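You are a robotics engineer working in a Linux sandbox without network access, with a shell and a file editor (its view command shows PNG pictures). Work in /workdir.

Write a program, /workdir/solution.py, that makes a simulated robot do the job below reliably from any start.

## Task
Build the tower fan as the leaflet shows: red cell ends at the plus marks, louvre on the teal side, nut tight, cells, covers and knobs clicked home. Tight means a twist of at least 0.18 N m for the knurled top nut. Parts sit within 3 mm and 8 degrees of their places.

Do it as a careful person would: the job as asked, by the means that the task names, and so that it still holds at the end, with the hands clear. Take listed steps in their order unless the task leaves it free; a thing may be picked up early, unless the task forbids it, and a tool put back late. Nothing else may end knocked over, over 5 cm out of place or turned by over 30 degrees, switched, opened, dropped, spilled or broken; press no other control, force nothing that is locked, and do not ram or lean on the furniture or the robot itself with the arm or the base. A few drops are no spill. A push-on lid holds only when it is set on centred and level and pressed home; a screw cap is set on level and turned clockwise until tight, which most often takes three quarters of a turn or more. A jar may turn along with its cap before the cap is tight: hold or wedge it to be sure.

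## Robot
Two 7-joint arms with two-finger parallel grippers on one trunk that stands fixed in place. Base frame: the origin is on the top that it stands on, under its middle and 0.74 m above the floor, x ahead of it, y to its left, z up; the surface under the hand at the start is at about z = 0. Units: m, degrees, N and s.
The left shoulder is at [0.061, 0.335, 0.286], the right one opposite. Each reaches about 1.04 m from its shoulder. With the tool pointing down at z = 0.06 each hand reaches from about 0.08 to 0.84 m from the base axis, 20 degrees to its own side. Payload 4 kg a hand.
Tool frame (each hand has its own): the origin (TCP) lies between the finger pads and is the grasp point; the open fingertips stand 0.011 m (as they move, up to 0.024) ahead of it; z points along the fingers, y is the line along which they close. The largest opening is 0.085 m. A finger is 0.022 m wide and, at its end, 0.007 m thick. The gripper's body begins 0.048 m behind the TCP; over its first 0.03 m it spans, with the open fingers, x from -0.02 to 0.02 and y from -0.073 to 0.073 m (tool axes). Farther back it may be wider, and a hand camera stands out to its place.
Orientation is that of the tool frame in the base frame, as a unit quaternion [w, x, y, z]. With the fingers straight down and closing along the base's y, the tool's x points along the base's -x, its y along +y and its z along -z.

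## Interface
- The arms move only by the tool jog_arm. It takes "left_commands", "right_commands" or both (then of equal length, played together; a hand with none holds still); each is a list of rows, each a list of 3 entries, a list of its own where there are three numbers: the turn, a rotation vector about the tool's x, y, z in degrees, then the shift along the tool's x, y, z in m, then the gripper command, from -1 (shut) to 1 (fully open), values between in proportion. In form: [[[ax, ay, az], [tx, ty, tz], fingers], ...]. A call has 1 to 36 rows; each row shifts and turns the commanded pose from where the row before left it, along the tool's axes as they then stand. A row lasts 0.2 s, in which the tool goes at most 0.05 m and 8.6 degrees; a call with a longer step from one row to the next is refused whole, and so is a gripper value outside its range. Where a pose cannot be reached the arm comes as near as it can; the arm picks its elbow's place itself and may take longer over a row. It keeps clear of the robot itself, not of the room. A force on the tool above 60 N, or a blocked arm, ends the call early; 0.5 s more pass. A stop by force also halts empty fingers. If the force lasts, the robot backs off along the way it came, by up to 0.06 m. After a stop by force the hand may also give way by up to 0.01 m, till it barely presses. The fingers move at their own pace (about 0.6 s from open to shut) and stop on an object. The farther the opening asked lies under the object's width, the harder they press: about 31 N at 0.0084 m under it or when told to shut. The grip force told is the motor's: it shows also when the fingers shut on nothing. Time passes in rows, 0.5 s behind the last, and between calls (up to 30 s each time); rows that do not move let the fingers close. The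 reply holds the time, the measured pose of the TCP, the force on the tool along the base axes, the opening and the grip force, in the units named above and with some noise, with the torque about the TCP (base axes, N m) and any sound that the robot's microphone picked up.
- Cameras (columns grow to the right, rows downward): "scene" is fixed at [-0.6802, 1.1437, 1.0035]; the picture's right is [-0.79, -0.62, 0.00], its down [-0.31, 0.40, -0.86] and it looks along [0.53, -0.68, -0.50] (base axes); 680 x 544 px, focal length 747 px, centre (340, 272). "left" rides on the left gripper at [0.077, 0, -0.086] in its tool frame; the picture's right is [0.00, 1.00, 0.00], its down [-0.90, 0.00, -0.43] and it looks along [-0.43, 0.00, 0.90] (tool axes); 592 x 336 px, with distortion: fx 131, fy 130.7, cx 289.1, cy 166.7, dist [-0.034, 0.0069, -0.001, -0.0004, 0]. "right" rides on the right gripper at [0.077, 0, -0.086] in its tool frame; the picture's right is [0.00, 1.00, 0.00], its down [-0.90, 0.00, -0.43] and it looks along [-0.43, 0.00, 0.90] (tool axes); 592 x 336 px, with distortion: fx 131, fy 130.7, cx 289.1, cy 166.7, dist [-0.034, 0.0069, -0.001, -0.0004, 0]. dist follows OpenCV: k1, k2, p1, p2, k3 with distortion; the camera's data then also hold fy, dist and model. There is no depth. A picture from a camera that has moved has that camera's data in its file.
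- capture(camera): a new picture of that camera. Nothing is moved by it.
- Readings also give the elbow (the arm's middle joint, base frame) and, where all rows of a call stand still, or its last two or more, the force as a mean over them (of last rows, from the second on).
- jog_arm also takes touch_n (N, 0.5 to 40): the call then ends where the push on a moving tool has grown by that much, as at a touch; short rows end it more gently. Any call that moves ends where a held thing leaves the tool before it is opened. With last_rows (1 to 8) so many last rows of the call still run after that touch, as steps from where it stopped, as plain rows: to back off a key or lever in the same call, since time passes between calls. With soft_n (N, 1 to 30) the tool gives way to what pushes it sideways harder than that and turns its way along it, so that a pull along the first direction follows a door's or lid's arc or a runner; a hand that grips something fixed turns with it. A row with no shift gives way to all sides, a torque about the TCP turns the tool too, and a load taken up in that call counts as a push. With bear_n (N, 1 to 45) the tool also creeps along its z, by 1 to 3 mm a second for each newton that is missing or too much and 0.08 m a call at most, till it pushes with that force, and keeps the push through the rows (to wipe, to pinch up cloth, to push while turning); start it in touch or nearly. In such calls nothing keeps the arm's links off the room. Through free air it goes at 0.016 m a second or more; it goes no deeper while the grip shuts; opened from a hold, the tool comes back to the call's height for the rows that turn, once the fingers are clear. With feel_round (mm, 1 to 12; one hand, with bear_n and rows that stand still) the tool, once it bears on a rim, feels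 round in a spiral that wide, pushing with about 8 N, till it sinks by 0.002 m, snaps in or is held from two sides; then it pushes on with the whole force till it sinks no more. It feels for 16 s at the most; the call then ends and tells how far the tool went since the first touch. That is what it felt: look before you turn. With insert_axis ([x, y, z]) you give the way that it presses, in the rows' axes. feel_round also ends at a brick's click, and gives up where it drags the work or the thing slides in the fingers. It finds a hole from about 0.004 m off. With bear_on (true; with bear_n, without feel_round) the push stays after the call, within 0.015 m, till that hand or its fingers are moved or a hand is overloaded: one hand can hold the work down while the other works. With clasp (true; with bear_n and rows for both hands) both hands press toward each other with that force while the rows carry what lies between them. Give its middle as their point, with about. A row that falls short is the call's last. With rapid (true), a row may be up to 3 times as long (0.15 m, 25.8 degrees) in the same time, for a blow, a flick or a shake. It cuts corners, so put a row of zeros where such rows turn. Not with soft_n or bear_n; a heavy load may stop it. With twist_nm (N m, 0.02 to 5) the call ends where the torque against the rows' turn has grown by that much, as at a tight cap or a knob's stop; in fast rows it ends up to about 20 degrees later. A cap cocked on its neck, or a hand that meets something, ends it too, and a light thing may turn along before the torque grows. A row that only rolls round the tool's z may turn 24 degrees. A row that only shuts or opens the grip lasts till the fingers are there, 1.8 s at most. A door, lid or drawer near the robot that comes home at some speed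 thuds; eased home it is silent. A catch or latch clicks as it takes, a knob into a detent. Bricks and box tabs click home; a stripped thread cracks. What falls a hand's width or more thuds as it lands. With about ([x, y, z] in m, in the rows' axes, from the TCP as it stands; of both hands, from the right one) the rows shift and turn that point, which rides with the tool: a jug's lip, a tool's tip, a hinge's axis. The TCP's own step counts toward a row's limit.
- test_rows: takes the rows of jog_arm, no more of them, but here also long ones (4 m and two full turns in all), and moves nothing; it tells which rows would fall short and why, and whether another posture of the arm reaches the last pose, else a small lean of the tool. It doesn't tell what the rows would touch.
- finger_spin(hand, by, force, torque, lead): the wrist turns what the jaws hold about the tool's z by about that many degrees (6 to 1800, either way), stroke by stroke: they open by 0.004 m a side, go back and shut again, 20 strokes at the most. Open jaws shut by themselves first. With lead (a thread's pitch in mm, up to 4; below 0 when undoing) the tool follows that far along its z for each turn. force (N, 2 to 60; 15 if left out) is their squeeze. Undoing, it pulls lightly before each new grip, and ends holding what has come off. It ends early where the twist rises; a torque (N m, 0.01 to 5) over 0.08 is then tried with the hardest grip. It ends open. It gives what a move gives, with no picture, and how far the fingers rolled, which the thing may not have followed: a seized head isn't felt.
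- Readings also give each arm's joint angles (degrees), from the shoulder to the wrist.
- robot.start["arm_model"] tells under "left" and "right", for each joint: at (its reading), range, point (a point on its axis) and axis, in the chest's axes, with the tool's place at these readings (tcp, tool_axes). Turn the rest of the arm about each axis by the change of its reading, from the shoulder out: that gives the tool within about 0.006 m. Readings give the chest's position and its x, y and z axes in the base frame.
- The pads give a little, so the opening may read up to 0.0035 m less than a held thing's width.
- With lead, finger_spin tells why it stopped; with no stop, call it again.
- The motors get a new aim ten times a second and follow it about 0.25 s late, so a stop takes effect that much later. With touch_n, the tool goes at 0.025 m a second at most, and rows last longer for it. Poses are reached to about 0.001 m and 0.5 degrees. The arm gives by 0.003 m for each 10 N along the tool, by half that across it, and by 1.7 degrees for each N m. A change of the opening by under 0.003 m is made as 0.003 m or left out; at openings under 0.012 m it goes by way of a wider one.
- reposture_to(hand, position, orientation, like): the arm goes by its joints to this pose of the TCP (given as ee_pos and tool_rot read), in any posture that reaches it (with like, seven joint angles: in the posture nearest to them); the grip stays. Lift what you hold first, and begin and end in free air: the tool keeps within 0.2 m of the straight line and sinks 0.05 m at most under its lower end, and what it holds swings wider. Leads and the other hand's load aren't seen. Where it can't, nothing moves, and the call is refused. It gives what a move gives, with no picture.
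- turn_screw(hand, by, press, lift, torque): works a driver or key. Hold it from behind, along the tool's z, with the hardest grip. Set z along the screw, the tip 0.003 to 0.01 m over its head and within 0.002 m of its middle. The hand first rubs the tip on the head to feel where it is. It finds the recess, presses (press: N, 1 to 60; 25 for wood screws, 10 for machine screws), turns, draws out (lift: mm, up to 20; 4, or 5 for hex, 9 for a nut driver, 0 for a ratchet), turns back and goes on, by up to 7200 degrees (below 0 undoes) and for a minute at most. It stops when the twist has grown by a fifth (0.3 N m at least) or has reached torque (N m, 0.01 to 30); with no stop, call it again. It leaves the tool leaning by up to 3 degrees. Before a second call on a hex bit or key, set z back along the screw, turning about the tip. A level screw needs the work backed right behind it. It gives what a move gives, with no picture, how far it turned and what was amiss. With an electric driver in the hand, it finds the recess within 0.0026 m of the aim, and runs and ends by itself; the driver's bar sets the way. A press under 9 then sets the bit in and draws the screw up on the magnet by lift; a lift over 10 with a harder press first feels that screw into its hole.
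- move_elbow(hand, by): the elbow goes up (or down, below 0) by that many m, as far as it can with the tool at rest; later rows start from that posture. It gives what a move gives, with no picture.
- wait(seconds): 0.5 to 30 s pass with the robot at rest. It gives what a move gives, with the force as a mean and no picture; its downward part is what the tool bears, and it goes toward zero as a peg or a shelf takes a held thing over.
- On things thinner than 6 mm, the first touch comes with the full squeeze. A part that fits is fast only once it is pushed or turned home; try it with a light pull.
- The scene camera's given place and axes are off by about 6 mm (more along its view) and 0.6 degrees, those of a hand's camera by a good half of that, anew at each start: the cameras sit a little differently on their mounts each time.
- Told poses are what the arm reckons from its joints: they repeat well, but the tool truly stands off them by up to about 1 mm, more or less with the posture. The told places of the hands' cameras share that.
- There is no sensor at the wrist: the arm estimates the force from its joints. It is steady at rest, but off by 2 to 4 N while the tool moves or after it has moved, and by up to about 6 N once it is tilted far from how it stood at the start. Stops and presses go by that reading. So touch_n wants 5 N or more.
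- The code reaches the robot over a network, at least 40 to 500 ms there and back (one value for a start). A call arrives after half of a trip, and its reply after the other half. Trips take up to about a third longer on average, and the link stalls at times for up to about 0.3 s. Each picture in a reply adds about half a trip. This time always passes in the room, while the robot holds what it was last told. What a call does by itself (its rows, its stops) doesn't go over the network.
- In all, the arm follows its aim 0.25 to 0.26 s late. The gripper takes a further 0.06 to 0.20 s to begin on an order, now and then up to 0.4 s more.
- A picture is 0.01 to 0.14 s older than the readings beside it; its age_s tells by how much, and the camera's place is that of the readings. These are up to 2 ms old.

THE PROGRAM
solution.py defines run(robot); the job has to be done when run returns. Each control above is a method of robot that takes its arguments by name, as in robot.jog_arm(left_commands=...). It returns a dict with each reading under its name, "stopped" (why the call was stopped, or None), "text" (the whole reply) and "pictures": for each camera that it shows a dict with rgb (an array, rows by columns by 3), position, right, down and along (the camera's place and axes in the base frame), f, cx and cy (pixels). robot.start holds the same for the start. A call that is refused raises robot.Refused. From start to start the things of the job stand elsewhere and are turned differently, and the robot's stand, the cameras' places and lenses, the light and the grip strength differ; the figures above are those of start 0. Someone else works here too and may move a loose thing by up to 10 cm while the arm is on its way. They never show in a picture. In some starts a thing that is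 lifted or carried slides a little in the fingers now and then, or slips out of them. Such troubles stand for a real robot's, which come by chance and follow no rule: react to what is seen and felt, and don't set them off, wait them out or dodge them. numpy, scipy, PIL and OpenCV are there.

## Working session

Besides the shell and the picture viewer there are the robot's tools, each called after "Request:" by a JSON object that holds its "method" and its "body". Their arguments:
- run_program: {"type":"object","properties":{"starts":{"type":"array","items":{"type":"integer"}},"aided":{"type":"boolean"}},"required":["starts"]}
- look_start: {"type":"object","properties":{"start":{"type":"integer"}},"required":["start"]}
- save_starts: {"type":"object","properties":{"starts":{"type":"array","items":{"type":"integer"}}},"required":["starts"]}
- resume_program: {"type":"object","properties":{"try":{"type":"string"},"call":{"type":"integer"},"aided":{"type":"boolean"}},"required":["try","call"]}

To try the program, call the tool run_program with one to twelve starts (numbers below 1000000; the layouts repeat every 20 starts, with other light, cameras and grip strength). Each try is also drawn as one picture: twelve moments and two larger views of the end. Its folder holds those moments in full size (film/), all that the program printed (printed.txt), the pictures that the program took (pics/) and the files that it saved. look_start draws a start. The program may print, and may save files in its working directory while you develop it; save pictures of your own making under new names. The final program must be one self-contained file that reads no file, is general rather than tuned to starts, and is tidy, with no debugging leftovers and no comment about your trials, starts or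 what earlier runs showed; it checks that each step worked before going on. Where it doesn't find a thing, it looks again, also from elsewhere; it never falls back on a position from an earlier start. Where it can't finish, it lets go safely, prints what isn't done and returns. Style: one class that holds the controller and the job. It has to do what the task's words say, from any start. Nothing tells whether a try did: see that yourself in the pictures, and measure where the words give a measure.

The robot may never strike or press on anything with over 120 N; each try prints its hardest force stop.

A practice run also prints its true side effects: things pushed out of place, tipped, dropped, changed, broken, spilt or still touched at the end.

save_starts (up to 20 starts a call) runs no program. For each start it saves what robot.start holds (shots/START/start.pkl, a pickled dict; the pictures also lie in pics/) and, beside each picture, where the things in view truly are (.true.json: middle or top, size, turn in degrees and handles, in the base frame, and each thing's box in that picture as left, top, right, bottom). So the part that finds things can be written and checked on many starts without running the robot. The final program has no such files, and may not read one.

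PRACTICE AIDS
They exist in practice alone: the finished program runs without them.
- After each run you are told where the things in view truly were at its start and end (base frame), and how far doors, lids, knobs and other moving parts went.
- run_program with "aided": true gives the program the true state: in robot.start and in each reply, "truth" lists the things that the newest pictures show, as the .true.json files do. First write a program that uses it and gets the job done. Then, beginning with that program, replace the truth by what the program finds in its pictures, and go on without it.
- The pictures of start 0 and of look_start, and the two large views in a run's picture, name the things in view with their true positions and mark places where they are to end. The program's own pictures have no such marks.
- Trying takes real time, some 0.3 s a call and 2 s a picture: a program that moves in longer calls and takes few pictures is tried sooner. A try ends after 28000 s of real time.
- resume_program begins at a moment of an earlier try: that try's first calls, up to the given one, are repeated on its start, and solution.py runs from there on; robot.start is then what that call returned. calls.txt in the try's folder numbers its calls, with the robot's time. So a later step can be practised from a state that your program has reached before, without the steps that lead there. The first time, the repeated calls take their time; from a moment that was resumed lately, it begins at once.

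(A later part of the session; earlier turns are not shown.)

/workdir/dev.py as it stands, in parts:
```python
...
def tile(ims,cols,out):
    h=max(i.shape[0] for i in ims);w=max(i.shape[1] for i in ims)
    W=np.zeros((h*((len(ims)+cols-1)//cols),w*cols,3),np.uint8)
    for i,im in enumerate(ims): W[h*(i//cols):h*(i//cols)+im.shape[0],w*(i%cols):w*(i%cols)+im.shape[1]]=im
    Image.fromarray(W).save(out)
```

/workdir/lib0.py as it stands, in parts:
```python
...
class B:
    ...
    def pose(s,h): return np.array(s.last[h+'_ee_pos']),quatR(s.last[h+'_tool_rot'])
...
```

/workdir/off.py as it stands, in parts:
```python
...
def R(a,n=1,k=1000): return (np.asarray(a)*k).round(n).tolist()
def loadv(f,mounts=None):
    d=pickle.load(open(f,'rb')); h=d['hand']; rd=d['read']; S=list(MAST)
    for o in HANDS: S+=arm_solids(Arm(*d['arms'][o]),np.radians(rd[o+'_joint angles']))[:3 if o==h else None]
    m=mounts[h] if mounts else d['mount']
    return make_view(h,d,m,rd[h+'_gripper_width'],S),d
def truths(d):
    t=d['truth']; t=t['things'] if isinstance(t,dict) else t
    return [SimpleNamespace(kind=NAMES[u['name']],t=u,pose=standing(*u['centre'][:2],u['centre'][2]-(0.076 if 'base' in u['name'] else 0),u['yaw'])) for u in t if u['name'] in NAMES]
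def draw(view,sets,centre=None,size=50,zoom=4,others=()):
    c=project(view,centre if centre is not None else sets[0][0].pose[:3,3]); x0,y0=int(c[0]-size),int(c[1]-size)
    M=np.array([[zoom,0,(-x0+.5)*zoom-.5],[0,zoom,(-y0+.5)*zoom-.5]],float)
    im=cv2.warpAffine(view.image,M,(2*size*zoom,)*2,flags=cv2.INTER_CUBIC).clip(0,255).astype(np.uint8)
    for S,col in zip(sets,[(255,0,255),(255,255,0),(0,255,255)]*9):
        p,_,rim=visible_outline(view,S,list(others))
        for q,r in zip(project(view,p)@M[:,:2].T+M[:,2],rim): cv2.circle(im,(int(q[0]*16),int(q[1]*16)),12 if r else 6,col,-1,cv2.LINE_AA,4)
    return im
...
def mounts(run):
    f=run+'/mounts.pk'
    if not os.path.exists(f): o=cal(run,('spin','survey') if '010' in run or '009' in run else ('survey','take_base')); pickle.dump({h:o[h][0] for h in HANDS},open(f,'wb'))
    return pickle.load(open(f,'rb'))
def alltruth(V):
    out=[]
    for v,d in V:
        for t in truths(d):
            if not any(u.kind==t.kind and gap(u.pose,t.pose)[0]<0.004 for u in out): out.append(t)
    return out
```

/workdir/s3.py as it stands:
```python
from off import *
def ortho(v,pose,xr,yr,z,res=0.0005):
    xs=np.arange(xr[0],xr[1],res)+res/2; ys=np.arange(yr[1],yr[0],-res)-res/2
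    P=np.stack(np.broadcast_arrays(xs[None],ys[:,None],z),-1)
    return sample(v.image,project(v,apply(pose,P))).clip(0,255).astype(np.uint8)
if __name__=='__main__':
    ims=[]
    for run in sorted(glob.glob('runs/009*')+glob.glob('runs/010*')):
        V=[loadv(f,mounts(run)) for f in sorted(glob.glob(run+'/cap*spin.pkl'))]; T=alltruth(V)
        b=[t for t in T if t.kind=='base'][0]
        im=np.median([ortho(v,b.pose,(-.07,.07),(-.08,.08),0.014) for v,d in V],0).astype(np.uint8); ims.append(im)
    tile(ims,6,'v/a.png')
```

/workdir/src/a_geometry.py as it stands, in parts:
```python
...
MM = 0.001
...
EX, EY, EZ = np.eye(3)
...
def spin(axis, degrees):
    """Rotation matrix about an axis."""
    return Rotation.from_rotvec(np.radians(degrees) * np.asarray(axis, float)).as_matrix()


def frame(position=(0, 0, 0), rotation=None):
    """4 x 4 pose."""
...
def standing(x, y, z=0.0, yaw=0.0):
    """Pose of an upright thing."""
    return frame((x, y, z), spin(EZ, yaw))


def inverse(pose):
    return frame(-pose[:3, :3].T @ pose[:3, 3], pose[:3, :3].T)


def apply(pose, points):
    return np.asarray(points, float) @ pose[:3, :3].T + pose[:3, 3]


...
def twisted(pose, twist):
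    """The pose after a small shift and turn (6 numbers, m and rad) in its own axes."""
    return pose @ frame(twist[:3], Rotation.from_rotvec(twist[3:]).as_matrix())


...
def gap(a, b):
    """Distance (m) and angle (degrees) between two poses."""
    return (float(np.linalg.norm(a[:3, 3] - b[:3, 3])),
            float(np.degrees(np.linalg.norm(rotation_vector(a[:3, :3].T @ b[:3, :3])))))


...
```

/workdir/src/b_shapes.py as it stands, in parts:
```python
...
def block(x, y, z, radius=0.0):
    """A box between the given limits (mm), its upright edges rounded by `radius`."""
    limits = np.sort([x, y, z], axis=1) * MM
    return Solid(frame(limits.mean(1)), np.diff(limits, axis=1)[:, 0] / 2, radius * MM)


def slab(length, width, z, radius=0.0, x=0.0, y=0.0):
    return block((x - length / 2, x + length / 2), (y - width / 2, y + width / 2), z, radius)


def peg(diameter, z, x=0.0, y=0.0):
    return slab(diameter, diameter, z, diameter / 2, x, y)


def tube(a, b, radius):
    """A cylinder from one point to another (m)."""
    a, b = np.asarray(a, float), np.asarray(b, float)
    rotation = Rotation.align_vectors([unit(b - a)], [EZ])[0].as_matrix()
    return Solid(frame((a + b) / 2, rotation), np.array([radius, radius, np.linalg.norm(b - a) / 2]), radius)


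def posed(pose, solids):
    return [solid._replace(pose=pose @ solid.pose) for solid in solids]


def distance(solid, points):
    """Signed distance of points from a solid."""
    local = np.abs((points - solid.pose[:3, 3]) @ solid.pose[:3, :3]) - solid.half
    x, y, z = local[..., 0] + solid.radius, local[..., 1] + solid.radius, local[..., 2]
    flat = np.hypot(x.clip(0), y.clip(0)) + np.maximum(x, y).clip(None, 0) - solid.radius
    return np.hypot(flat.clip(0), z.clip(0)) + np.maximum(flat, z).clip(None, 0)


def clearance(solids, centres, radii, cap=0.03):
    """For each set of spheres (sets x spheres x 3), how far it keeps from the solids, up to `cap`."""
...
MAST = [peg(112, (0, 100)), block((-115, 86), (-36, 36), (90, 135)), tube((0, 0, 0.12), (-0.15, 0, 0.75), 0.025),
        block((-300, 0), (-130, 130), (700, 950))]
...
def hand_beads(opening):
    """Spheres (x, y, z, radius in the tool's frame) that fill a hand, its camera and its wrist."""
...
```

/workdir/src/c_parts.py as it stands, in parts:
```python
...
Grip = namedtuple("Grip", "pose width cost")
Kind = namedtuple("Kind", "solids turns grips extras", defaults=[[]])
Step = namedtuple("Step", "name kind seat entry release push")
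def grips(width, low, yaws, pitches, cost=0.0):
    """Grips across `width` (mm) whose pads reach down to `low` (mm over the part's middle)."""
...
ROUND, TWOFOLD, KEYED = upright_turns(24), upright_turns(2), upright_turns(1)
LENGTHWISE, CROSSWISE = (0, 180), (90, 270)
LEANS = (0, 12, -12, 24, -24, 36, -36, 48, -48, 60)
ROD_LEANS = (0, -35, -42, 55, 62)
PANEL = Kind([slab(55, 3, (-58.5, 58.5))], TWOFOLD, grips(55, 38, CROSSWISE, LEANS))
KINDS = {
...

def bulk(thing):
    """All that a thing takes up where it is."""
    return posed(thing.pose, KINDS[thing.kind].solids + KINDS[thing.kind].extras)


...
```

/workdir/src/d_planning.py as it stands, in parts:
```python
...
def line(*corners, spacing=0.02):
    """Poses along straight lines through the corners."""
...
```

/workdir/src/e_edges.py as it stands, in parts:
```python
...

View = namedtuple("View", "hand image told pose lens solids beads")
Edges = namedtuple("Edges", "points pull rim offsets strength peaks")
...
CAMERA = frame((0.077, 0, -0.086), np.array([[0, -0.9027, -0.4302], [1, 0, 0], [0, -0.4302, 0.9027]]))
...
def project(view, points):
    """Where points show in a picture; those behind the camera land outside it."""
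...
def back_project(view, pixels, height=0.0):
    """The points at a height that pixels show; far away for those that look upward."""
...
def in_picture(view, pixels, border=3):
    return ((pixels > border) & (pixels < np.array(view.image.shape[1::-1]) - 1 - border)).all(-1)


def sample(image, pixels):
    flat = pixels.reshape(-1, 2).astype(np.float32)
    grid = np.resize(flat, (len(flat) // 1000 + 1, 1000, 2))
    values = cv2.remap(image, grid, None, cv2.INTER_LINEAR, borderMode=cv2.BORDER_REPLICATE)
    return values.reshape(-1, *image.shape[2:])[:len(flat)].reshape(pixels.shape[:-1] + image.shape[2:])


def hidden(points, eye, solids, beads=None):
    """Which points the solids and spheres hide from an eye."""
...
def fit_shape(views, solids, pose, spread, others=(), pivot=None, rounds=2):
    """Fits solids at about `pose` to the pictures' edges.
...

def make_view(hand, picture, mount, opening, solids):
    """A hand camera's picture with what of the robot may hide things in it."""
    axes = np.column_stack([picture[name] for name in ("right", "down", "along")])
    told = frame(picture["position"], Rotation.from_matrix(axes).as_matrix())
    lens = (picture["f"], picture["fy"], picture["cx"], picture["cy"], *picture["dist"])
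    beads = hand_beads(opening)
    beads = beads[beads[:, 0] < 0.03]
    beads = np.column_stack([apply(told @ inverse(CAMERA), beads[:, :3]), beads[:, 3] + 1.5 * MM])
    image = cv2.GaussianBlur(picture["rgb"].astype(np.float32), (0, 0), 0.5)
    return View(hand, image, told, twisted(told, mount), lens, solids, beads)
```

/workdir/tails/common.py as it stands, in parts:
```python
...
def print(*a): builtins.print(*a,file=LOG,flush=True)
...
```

View /workdir/v/a.png

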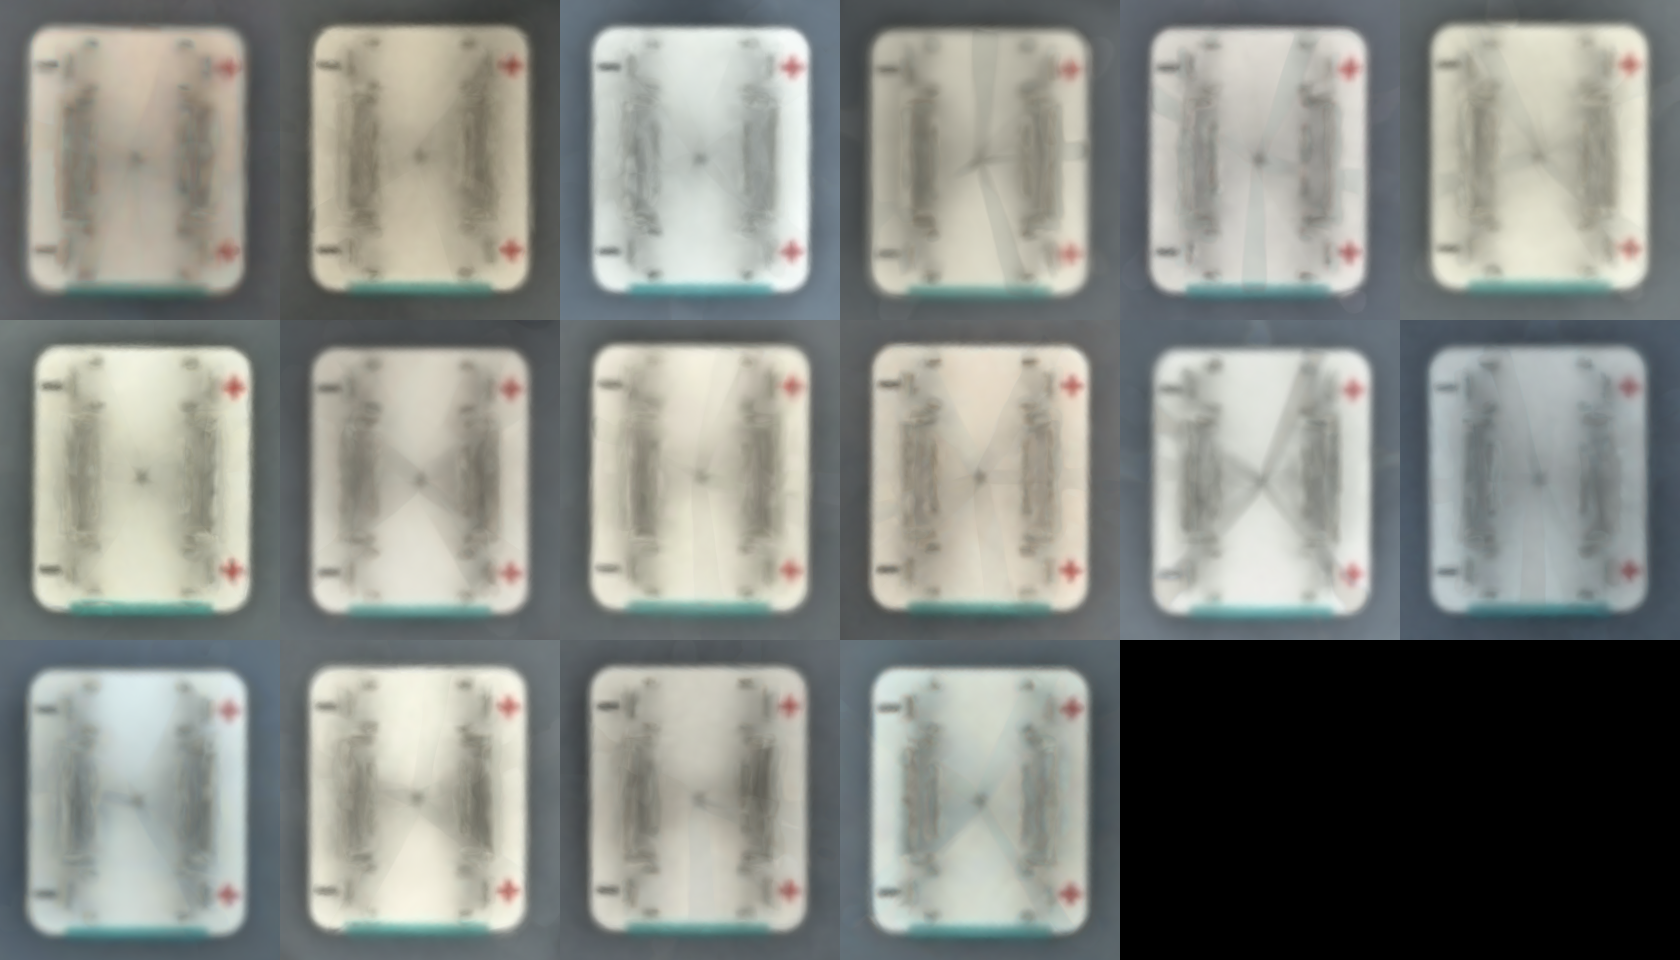

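```bash
cd /workdir && export OMP_NUM_THREADS=1 OPENBLAS_NUM_THREADS=1 && cat > s4.py <<'E'
from off import *
M=mounts('runs/007_start15'); ims=[]
for f,k,sz in (('0267_take_plate','plate',50),('0274_put_plate','plate',50),('0282_after_plate','plate',50),('0287_take_nut','nut',25),('0294_put_nut','nut',33),('0303_after_nut','nut',33),('0308_take_knob','knob',25),('0314_put_knob','knob',33),('0341_after_knob','knob',50),('0229_take_louvre','louvre',100),('0248_take_mesh','mesh',100),('0236_put_louvre','louvre',66)):
    v,d=loadv(f'runs/008_start15/cap_{f}.pkl',M); T=[t for t in truths(d) if t.kind==k]; T.sort(key=lambda t:gap(t.pose,v.pose)[0]); t=T[0]
    print(f,t.t['size'],t.t['centre'])
    ims.append(draw(v,[],t.pose[:3,3],sz,200//sz))
tile(ims,4,'v/a.png')
E
python s4.py; cat c3.py
```

```text
0267_take_plate [0.075, 0.058, 0.022] [0.059, -0.452, 0.011]
0274_put_plate [0.075, 0.058, 0.022] [0.261, -0.047, 0.172]
0282_after_plate [0.075, 0.058, 0.022] [0.261, -0.046, 0.137]
0287_take_nut [0.025, 0.025, 0.02] [0.234, -0.214, 0.01]
0294_put_nut [0.025, 0.025, 0.02] [0.261, -0.046, 0.17]
0303_after_nut [0.025, 0.025, 0.02] [0.262, -0.045, 0.153]
0308_take_knob [0.016, 0.016, 0.014] [0.259, -0.388, 0.007]
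0314_put_knob [0.016, 0.016, 0.014] [0.255, -0.068, 0.163]
0341_after_knob [0.016, 0.016, 0.014] [0.253, -0.07, 0.147]
0229_take_louvre [0.055, 0.003, 0.117] [0.358, -0.296, 0.065]
0248_take_mesh [0.055, 0.003, 0.117] [0.4, -0.272, 0.065]
0236_put_louvre [0.055, 0.003, 0.117] [0.24, -0.038, 0.197]
from off import *
B=[slab(108,132,(0,14),12),peg(6,(14,152))]; H=KINDS['base'].solids[2:]+[block((-38,38),(-69,-59),(-1,16))]
def shape_lever(e,solids):
    cols=[]
    D=np.array([np.abs(distance(s,e.points)) for s in solids]).argmin(0)
    for i,s in enumerate(solids):
        loc=apply(inverse(s.pose),e.points); pl=e.pull@s.pose[:3,:3]; on=D==i
        if s.radius>=s.half[0]-1e-9:
            cols.append(on*(unit(loc[:,:2])*pl[:,:2]).sum(1))
        else:
            for k in (0,1): cols.append(on*(np.abs(loc[:,k])>s.half[k]-s.radius-1e-5)*np.sign(loc[:,k])*pl[:,k])
        for sg in (1,-1): cols.append(on*(sg*loc[:,2]>s.half[2]-1e-5)*pl[:,2])
    return np.array(cols).T
if __name__=='__main__':
  A=0;b=0;ms=[];per=[]
  for run in sorted(glob.glob('runs/009*')+glob.glob('runs/010*')):
    V=[loadv(f,{h:np.zeros(6) for h in HANDS}) for f in sorted(glob.glob(run+'/cap*.pkl'))]
    for h in HANDS:
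        vs=[v for v,d in V if v.hand==h]; T={t.kind:t for v,d in V for t in truths(d)}; p=T['base'].pose
        oth=posed(p,H)+[s for k in ('side','louvre','mesh') for s in posed(T[k].pose,KINDS[k].solids)]
        m,p,s=fit_mount(vs,B,p,oth); ms.append(m)
        rows=[];rhs=[]
        for i,v in enumerate(vs):
            v=v._replace(pose=twisted(v.told,m)); e=measure(v,posed(p,B),oth,2); pk,w=nearest_peaks(e,np.zeros(len(e.points)),0.7); w=np.sqrt(w)/0.5
            slack=np.zeros((len(pk),6*len(vs))); slack[:,6*i:6*i+6]=leverage(e,v.pose)*np.r_[[.4e-3]*3,[.0007]*3]
            rows.append(w[:,None]*np.hstack([shape_lever(e,posed(p,B))*1e-3,-leverage(e,v.pose)*np.r_[[4e-3]*3,[.007]*3],leverage(e,p)[:,[0,1,5]]*.1,slack])); rhs.append(w*pk)
        J=np.vstack(rows); r=np.concatenate(rhs); N=J.T@J; g=J.T@r; n=7; N[n:,n:]+=np.eye(len(N)-n)
        X=np.linalg.solve(N[n:,n:],np.column_stack([N[n:,:n],g[n:]])); Ai=N[:n,:n]-N[:n,n:]@X[:,:n]; bi=g[:n]-N[:n,n:]@X[:,n]; A=A+Ai; b=b+bi
  print('hx hy top bottom rodr rodtop rodbot',np.linalg.solve(A+np.eye(7),b).round(2),np.sqrt(np.diag(np.linalg.inv(A+np.eye(7)))).round(2)); print(R(np.mean(ms,0)[:3]),R(np.mean(ms,0)[3:],2,57.3),R(np.std(ms,0)[:3]),R(np.std(ms,0)[3:],2,57.3))
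```

View /workdir/v/a.png

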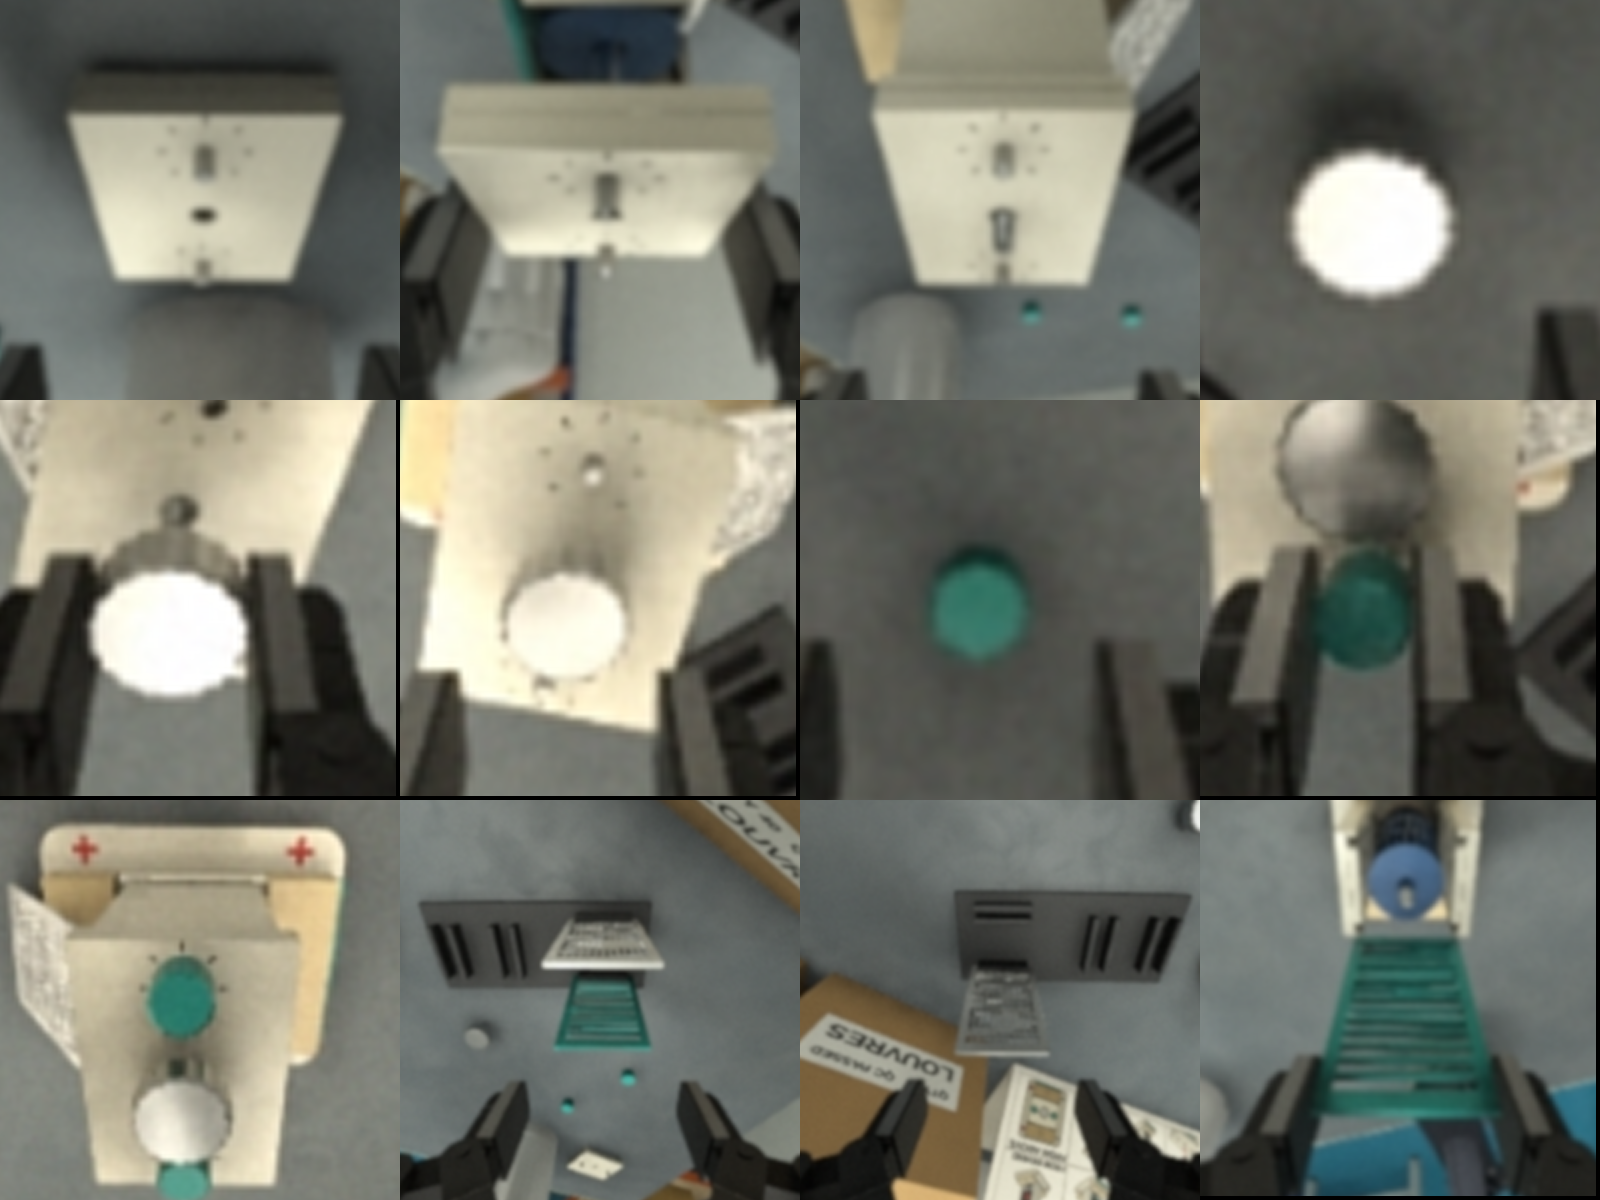

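```bash
cd /workdir && export OMP_NUM_THREADS=1 OPENBLAS_NUM_THREADS=1 && cat > s5.py <<'E'
from s3 import *
M=mounts('runs/007_start15'); ims=[]
v,d=loadv('runs/008_start15/cap_0229_take_louvre.pkl',M); T={t.kind:t for t in truths(d)}
P=standing(*((T['louvre'].pose+T['mesh'].pose)[:2,3]/2),0,T['louvre'].t['yaw'])
for f in ('0229_take_louvre','0248_take_mesh'):
    v,d=loadv(f'runs/008_start15/cap_{f}.pkl',M)
    for z in (0.006,0.024):
        im=(ortho(v,P,(-.18,.06),(-.07,.07),z,0.00033)*1.8).clip(0,255).astype(np.uint8).copy()
        for x in range(-180,60,20): cv2.line(im,(int((x+180)/.33),0),(int((x+180)/.33),424),(255,0,255),1); cv2.putText(im,str(x),(int((x+180)/.33),12),0,.4,(255,255,0))
        for y in range(-60,70,20): cv2.line(im,(0,int((70-y)/.33)),(727,int((70-y)/.33)),(255,0,255),1); cv2.putText(im,str(y),(0,int((70-y)/.33)),0,.4,(255,255,0))
        ims.append(im)
tile(ims,2,'v/a.png')
E
python s5.py
```

```text
(no output)
```

View /workdir/v/a.png

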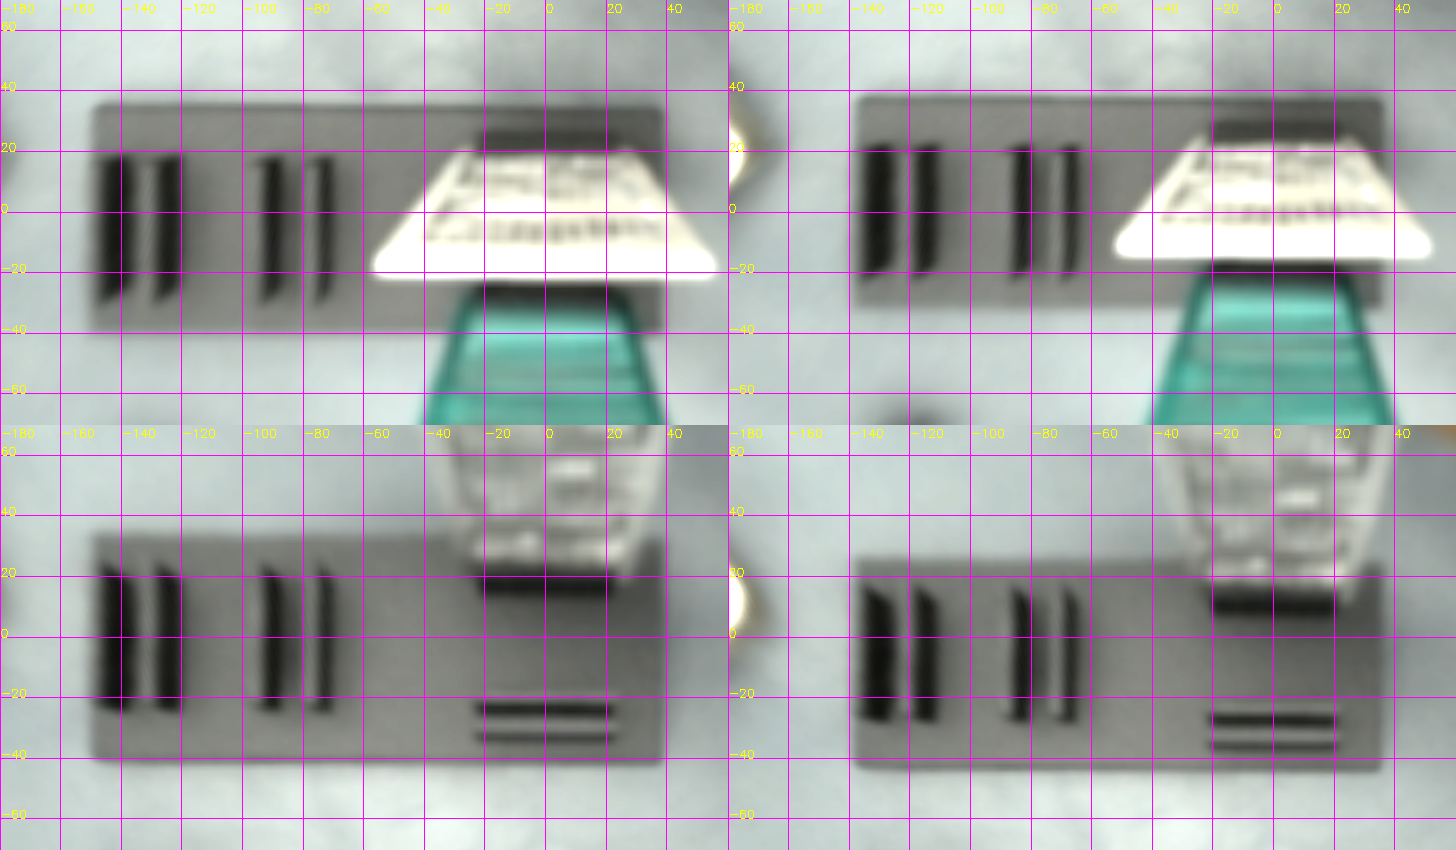

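```bash
cd /workdir && export OMP_NUM_THREADS=1 OPENBLAS_NUM_THREADS=1 && python - <<'E'
import re
s=open('src/c_parts.py').read()
a=s.index('PANEL = Kind'); b=s.index('def bulk')
s=s[:a]+'''PANEL = slab(55, 3, (-58.5, 58.5))
RACKED = [("side", standing(-75 * MM, 0, 65 * MM, 180)), ("side", standing(-25 * MM, 0, 65 * MM))] + [
    (kind, frame((56 * MM, y * MM, 64.5 * MM), spin(EX, -3))) for kind, y in (("louvre", -21), ("mesh", 27))]
KINDS = {
    "base": Kind("white", [slab(108, 132, (2, 13.7), 12), peg(5.9, (13.7, 151.4))], ROUND, grips(6, 122, (0,), (0, -45, 45)),
                 [block((21.3 * s, 36.5 * s), (-30.3, 30.3), (13, 27)) for s in (-1, 1)]
                 + [block((-38, 38), (-68, -60), (0, 15))],
                 [("teal", slab(70, 5, (12, 14), y=-65))] + [("red", peg(8, (13, 14), 46, y)) for y in (-46, 46)]),
    "rack": Kind("dark", [slab(188, 74, (0, 6))], KEYED, [],
                 [slab(24, 44, (6, 24), x=x) for x in (-75, -25)] + [slab(44, 16, (6, 24), 0, 56, y) for y in (-24, 24)],
                 [("white", slab(10, 54, (110, 124), x=x)) for x in (-75, -25)] + [("teal", slab(55, 4, (30, 110), 0, 56, -19))]),
    "cell": Kind("green", [tube((-0.0325, 0, 0), (0.0325, 0, 0), 0.009)], KEYED, grips(18, -7, LENGTHWISE, LEANS + (30, -30)),
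                 spots=[("red", slab(10, 16, (0, 6), x=27))]),
    "cover": Kind("cream", [slab(75, 29, (-11, 11))], TWOFOLD, grips(29, -6, LENGTHWISE, LEANS + (30, -30))),
    "motor": Kind("dark", [peg(40, (-9, 9))], ROUND, grips(40, -4, (0,), ROD_LEANS), spots=[("black", peg(7, (8, 9)))]),
    "drum": Kind("blue", [peg(39, (-16, 16))], ROUND, grips(39, -10, (0,), ROD_LEANS)),
    "side": Kind("white", [slab(10, 54, (-59, 59))], KEYED, grips(54, 30, LENGTHWISE, LEANS)),
    "louvre": Kind("teal", [PANEL], TWOFOLD, grips(55, 38, CROSSWISE, LEANS)),
    "mesh": Kind("pale", [PANEL], TWOFOLD, grips(55, 38, CROSSWISE, LEANS)),
    "plate": Kind("white", [slab(75, 58, (-11, 2.5))], TWOFOLD, grips(58, -8, LENGTHWISE, LEANS),
                  [peg(4, (2.5, 11), x) for x in (-25, 25)]),
    "nut": Kind("pale", [peg(25, (-10, 10))], ROUND, grips(25, 0, (0,), (0,))),
    "knob": Kind("teal", [peg(16, (-7, 7))], ROUND, grips(16, -4, (0,), LEANS)),
}


'''+s[b:]
s=s.replace('"solids turns grips extras", defaults=[[]]','"colour solids turns grips extras spots", defaults=[[], []]')
open('src/c_parts.py','w').write(s)
s=open('src/e_edges.py').read()
s=s[:s.index('def make_view')].rstrip()+'\n'
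s=s.replace('"hand image told pose lens solids beads"','"hand image told pose lens solids beads clear tint"')
open('src/e_edges.py','w').write(s)
E
cat > src/f_finding.py <<'E'


# ---------------------------------------------------------------- finding things by their colours

# Limits of log red/green, log blue/green and log brightness, each against the table beside the spot,
# and how softly they end.
ANY = (-9, 9)
COLOURS = {
    "table": ((-0.03, 0.03), (-0.03, 0.03), (-0.3, 0.12), (0.04, 0.04, 0.2)),
    "white": ((0.0, 0.13), (-0.19, -0.08), (0.1, 9), (0.08, 0.05, 0.4)),
    "cream": ((0.08, 0.25), (-0.36, -0.21), (0.2, 9), (0.08, 0.05, 0.4)),
    "pale": ((-0.04, 0.12), (-0.12, 0.04), (0.28, 9), (0.08, 0.06, 0.26)),
    "dark": ((-0.05, 0.6), (-0.6, 0.05), (-9, -0.3), (0.08, 0.08, 0.27)),
    "black": ((-0.2, 0.3), (-0.3, 0.2), (-9, -1.0), (0.2, 0.2, 0.6)),
    "green": ((-9, -0.4), (-9, -0.35), ANY, (0.25, 0.17, 1)),
    "red": ((0.45, 9), (-0.35, 0.15), ANY, (0.28, 0.15, 1)),
    "teal": ((-9, -0.35), (-0.17, 0.05), ANY, (0.25, 0.1, 1)),
    "blue": ((-9, -0.15), (0.18, 9), ANY, (0.12, 0.1, 1)),
}
CELL = 3 * MM
WORKTOP = ((-0.18, 0.6), (-0.84, 0.66))


def make_view(hand, picture, mount, opening, solids):
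    """A hand camera's picture, with what the robot leaves clear in it and its tints against the table."""
    axes = np.column_stack([picture[name] for name in ("right", "down", "along")])
    told = frame(picture["position"], Rotation.from_matrix(axes).as_matrix())
    lens = (picture["f"], picture["fy"], picture["cx"], picture["cy"], *picture["dist"])
    beads = hand_beads(opening)
    beads = beads[beads[:, 0] < 0.03]
    beads = np.column_stack([apply(told @ inverse(CAMERA), beads[:, :3]), beads[:, 3] + 1.5 * MM])
    image = cv2.GaussianBlur(picture["rgb"].astype(np.float32), (0, 0), 0.5)
    view = View(hand, image, told, twisted(told, mount), lens, solids, beads, None, None)

    size, logs = image.shape[1::-1], np.log(image + 3)
    tint = np.dstack([logs[..., 0] - logs[..., 1], logs[..., 2] - logs[..., 1], logs.mean(2)])
    coarse = cv2.resize(tint, None, fx=0.25, fy=0.25, interpolation=cv2.INTER_AREA)
    points = back_project(view, 4.0 * np.indices(coarse.shape[:2])[::-1].transpose(1, 2, 0) + 1.5)
    clear = ~hidden(points, view.pose[:3, 3], solids, beads).reshape(coarse.shape[:2])
    on_table = clear & (np.abs(points[:, :2] - (0.16, -0.07)) < (0.23, 0.46)).all(1).reshape(clear.shape)
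    table = np.median(coarse[on_table if on_table.sum() > 50 else clear], axis=0)
    for _ in range(3):
        weight = (clear * np.exp(-0.5 * (((coarse - table) / (0.03, 0.03, 0.2)) ** 2).sum(2)))[..., None]
        spread = cv2.GaussianBlur(np.dstack([weight * (coarse - table), weight]), (0, 0), 4)
        table = table + spread[..., :3] / (spread[..., 3:] + 0.05)
    tint = (tint - cv2.resize(table, size)).astype(np.float32)
    return view._replace(clear=cv2.resize(clear.astype(np.float32), size), tint=tint)


def coloured(tints, colour):
    """How well tints match a colour, from 0 to 1."""
    *limits, softness = COLOURS[colour]
    low, high = np.array(limits).T
    return (1 - np.maximum(low - tints, tints - high) / softness).clip(0, 1).prod(-1)


def colour_share(views, points, colour, others=()):
    """How much of a colour the views show at each point, and how well they see it."""
    total, seen = np.zeros(len(points)), np.zeros(len(points))
    for view in views:
        eye = view.pose[:3, 3]
        weight = (0.3 / np.linalg.norm(points - eye, axis=1).clip(0.2)) ** 3
        near = np.flatnonzero(weight > 0.1)
        pixels = project(view, points[near])
        weight = weight[near] * in_picture(view, pixels) * sample(view.clear, pixels) * ~hidden(points[near], eye, others)
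        total[near] += weight * coloured(sample(view.tint, pixels), colour)
        seen[near] += weight
    return total / (seen + 0.03), seen


def lattice(area, height):
    """Points a CELL apart over an area (its x limits and its y limits), as x by y by 3."""
    x, y = (np.arange(low, high + CELL / 2, CELL) for low, high in area)
    return np.stack(np.broadcast_arrays(x[:, None], y, height), -1)


def stencils(kind, pose):
    """For each coloured piece of a thing at `pose`, a level slice: its points, and those inside it and round it."""
    result = []
    for colour, solid in [(kind.colour, kind.solids[0])] + kind.spots:
        solid = posed(pose, [solid])[0]
        extent = np.abs(solid.pose[:3, :3]) @ solid.half
        reach = np.ceil((np.abs(solid.pose[:2, 3] - pose[:2, 3]) + extent[:2]) / CELL + 3) * CELL
        height = solid.pose[2, 3] + extent[2] * (0.95 if abs(solid.pose[2, 2]) > 0.9 or not solid.radius else 0.4)
        points = lattice(np.column_stack([pose[:2, 3] - reach, pose[:2, 3] + reach]), height)
        apart = distance(solid, points)
        result.append((colour, points, apart < 0, (apart > CELL) & (apart < 3 * CELL)))
    return result


def likeness(views, kind, pose, others=()):
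    """How well the views show a thing's colours inside it and not round it, with table near by: 0 to 1."""
    def share(points, colour):
        shares, seen = colour_share(views, points, colour, others)
        return (shares * seen.clip(0, 0.3)).sum() / (seen.clip(0, 0.3).sum() + 0.03 * len(points) + 1e-9)

    scores = [max(share(points[inside], colour) - share(points[ring], colour), 0)
              for colour, points, inside, ring in stencils(kind, pose)]
    angles = np.linspace(0, 2 * np.pi, 40)[:, None]
    around = (np.linalg.norm(kind.solids[0].half[:2]) + 0.02) * (np.cos(angles) * EX + np.sin(angles) * EY)
    surroundings = min(share(around + pose[:3, 3] * (1, 1, 0), "table") / 0.2, 1)
    return float(np.sqrt(scores[0] * np.mean(scores)) * surroundings)


def likely_poses(views, kind, rest, area, count):
    """The likeliest poses in an area of a thing that rests like `rest`, but for its place and its yaw."""
    size = np.linalg.norm(np.abs(rest[:2, :3] @ kind.solids[0].pose[:3, :3]) @ kind.solids[0].half)
    is_round = kind.solids[0].radius >= kind.solids[0].half[0] and abs((rest @ kind.solids[0].pose)[2, 2]) > 0.9
    yaws = [0] if is_round else np.arange(0, 360 if kind.spots else 180, 5 if size > 0.06 else 10)
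    padded = np.array(area) + np.array([-1, 1]) * np.ceil(size / CELL + 3) * CELL
    maps, scores = {}, []
    for yaw in yaws:
        pieces = []
        for k, (colour, points, inside, ring) in enumerate(stencils(kind, standing(0, 0, 0, yaw) @ rest)):
            if k not in maps:
                grid = lattice(padded, points[0, 0, 2])
                maps[k] = colour_share(views, grid.reshape(-1, 3), colour)[0].reshape(grid.shape[:2])
            pieces.append(cv2.filter2D(maps[k], -1, inside / max(inside.sum(), 1) - ring / ring.sum()).clip(0))
        scores.append(np.sqrt(pieces[0] * np.mean(pieces, 0)))
    best, turn = np.max(scores, 0), np.argmax(scores, 0)
    within = ((grid[..., :2] >= np.array(area)[:, 0]) & (grid[..., :2] <= np.array(area)[:, 1])).all(-1)
    peaks = np.argwhere(within & (best == maximum_filter(best, 7)) & (best > 0.04))
    peaks = peaks[np.argsort(-best[tuple(peaks.T)])[:count]]
    return [standing(*grid[i, j, :2], 0, yaws[turn[i, j]]) @ rest for i, j in peaks]


def nearest_views(views, pose, count):
    """The views that see a place from nearest."""
    seen = [colour_share([view], pose[None, :3, 3], "table")[1][0] for view in views]
    return [views[k] for k in np.argsort(seen)[::-1][:count] if seen[k] > 0]


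def sighting(views, kind, pose, others):
    """A thing fitted near `pose` on the table, and how sure it is that it is there: 0 to 1."""
    views = nearest_views(views, pose, 5)
    if not views:
        return pose, 0.0
    fit = fit_shape(views, kind.solids, pose, (3, 3, 0, 0, 0, 3), others + posed(pose, kind.extras))
    return fit.pose, float(np.sqrt(fit.support * likeness(views, kind, fit.pose, others)))
E
cat > d1.py <<'E'
from off import *
REST={k:frame((0,0,h*MM)) for k,h in dict(base=0,rack=0,cell=9,cover=11,motor=9,drum=16,plate=11,nut=10,knob=7).items()}
def racktruth(T):
    D={t.kind:t for t in T}; P=standing(*((D['louvre'].pose+D['mesh'].pose)[:2,3]/2),0,D['louvre'].t['yaw'])@frame((-.056,-.003,0))
    return SimpleNamespace(kind='rack',pose=P)
def load(run,tags=('survey','spin')):
    V=[loadv(f,mounts(run)) for f in sorted(glob.glob(run+'/cap*.pkl')) if any(t in f for t in tags)]; T=[t for t in alltruth(V) if t.kind!='rack']; T.append(racktruth(T))
    return [v for v,d in V],T
if __name__=='__main__':
  for run in sorted(glob.glob('runs/009*')+glob.glob('runs/010*'))[int(sys.argv[1])::int(sys.argv[2])]:
    t0=time.time(); views,T=load(run); known=[]; line_=[]
    for k in ('base','rack','cover','plate','cell','drum','motor','knob','nut'):
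        mine=[t for t in T if t.kind==k]; others=[s for t in known for s in bulk(t)]
        P=likely_poses(views,KINDS[k],REST[k],WORKTOP,14)
        P=[(i,p) for i,p in enumerate(P) if clearance(others+MAST,p[None,None,:3,3],np.zeros(1))[0]>0.006]
        S=[(i,)+sighting(views,KINDS[k],p,others) for i,p in P]
        good=[]; bad=[(0,0)]
        for i,p,s in S:
            e=min(gap(p,t.pose)[0] for t in mine)
            if e<0.008: good.append(f'#{i}:{s:.2f}/{e*1000:.1f}')
            elif e>0.03: bad.append((round(s,2),R(p[:2,3],0)))
        line_.append(f'{k} {" ".join(good)}{" MISSING" if len(good)<len(mine) else ""} !{max(bad)[0]}{max(bad)[1] if max(bad)[0]>0.35 else ""}')
        known+=mine+([t for t in T if t.kind in('side','louvre','mesh')] if k=='rack' else [])
    print(run[-7:],round(time.time()-t0),' | '.join(line_),flush=True)
E
(python d1.py 0 2 > /tmp/o0 2>&1 & python d1.py 1 2 > /tmp/o1 2>&1; wait); cat /tmp/o0 /tmp/o1
```

```text
_start0 19 base #0:0.68/1.4 !0.2 | rack #0:0.37/3.5 !0.23 | cover #0:0.68/2.8 #1:0.72/2.6 !0.35 | plate #0:0.66/0.8 !0.28 | cell #0:0.56/1.3 #1:0.59/1.9 !0.17 | drum #0:0.58/2.2 #1:0.58/2.0 #2:0.59/2.2 !0.27 | motor #0:0.55/2.3 !0.27 | knob #1:0.52/1.1 !0.64[175.0, -456.0] | nut #0:0.42/1.3 !0.36[447.0, 551.0]
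Traceback (most recent call last):
  File "/workdir/d1.py", line 22, in <module>
    line_.append(f'{k} {" ".join(good)}{" MISSING" if len(good)<len(mine) else ""} !{max(bad)[0]}{max(bad)[1] if max(bad)[0]>0.35 else ""}')
                                                                                     ~~~^^^^^
TypeError: '>' not supported between instances of 'list' and 'int'
_start1 19 base #0:0.77/1.1 !0.19 | rack #0:0.46/1.6 !0.25 | cover #0:0.71/1.1 #1:0.72/0.5 !0.34 | plate #0:0.60/2.0 !0.31 | cell #0:0.61/0.3 #1:0.63/1.2 !0.11 | drum #0:0.60/1.7 #1:0.66/2.0 #2:0.64/0.9 !0.22 | motor #0:0.60/0.8 !0.22 | knob #0:0.70/1.5 #1:0.70/2.1 !0.31 | nut #0:0.62/1.3 !0.38[480.0, -244.0]
Traceback (most recent call last):
  File "/workdir/d1.py", line 22, in <module>
    line_.append(f'{k} {" ".join(good)}{" MISSING" if len(good)<len(mine) else ""} !{max(bad)[0]}{max(bad)[1] if max(bad)[0]>0.35 else ""}')
                                                                                     ~~~^^^^^
TypeError: '>' not supported between instances of 'list' and 'int'
```

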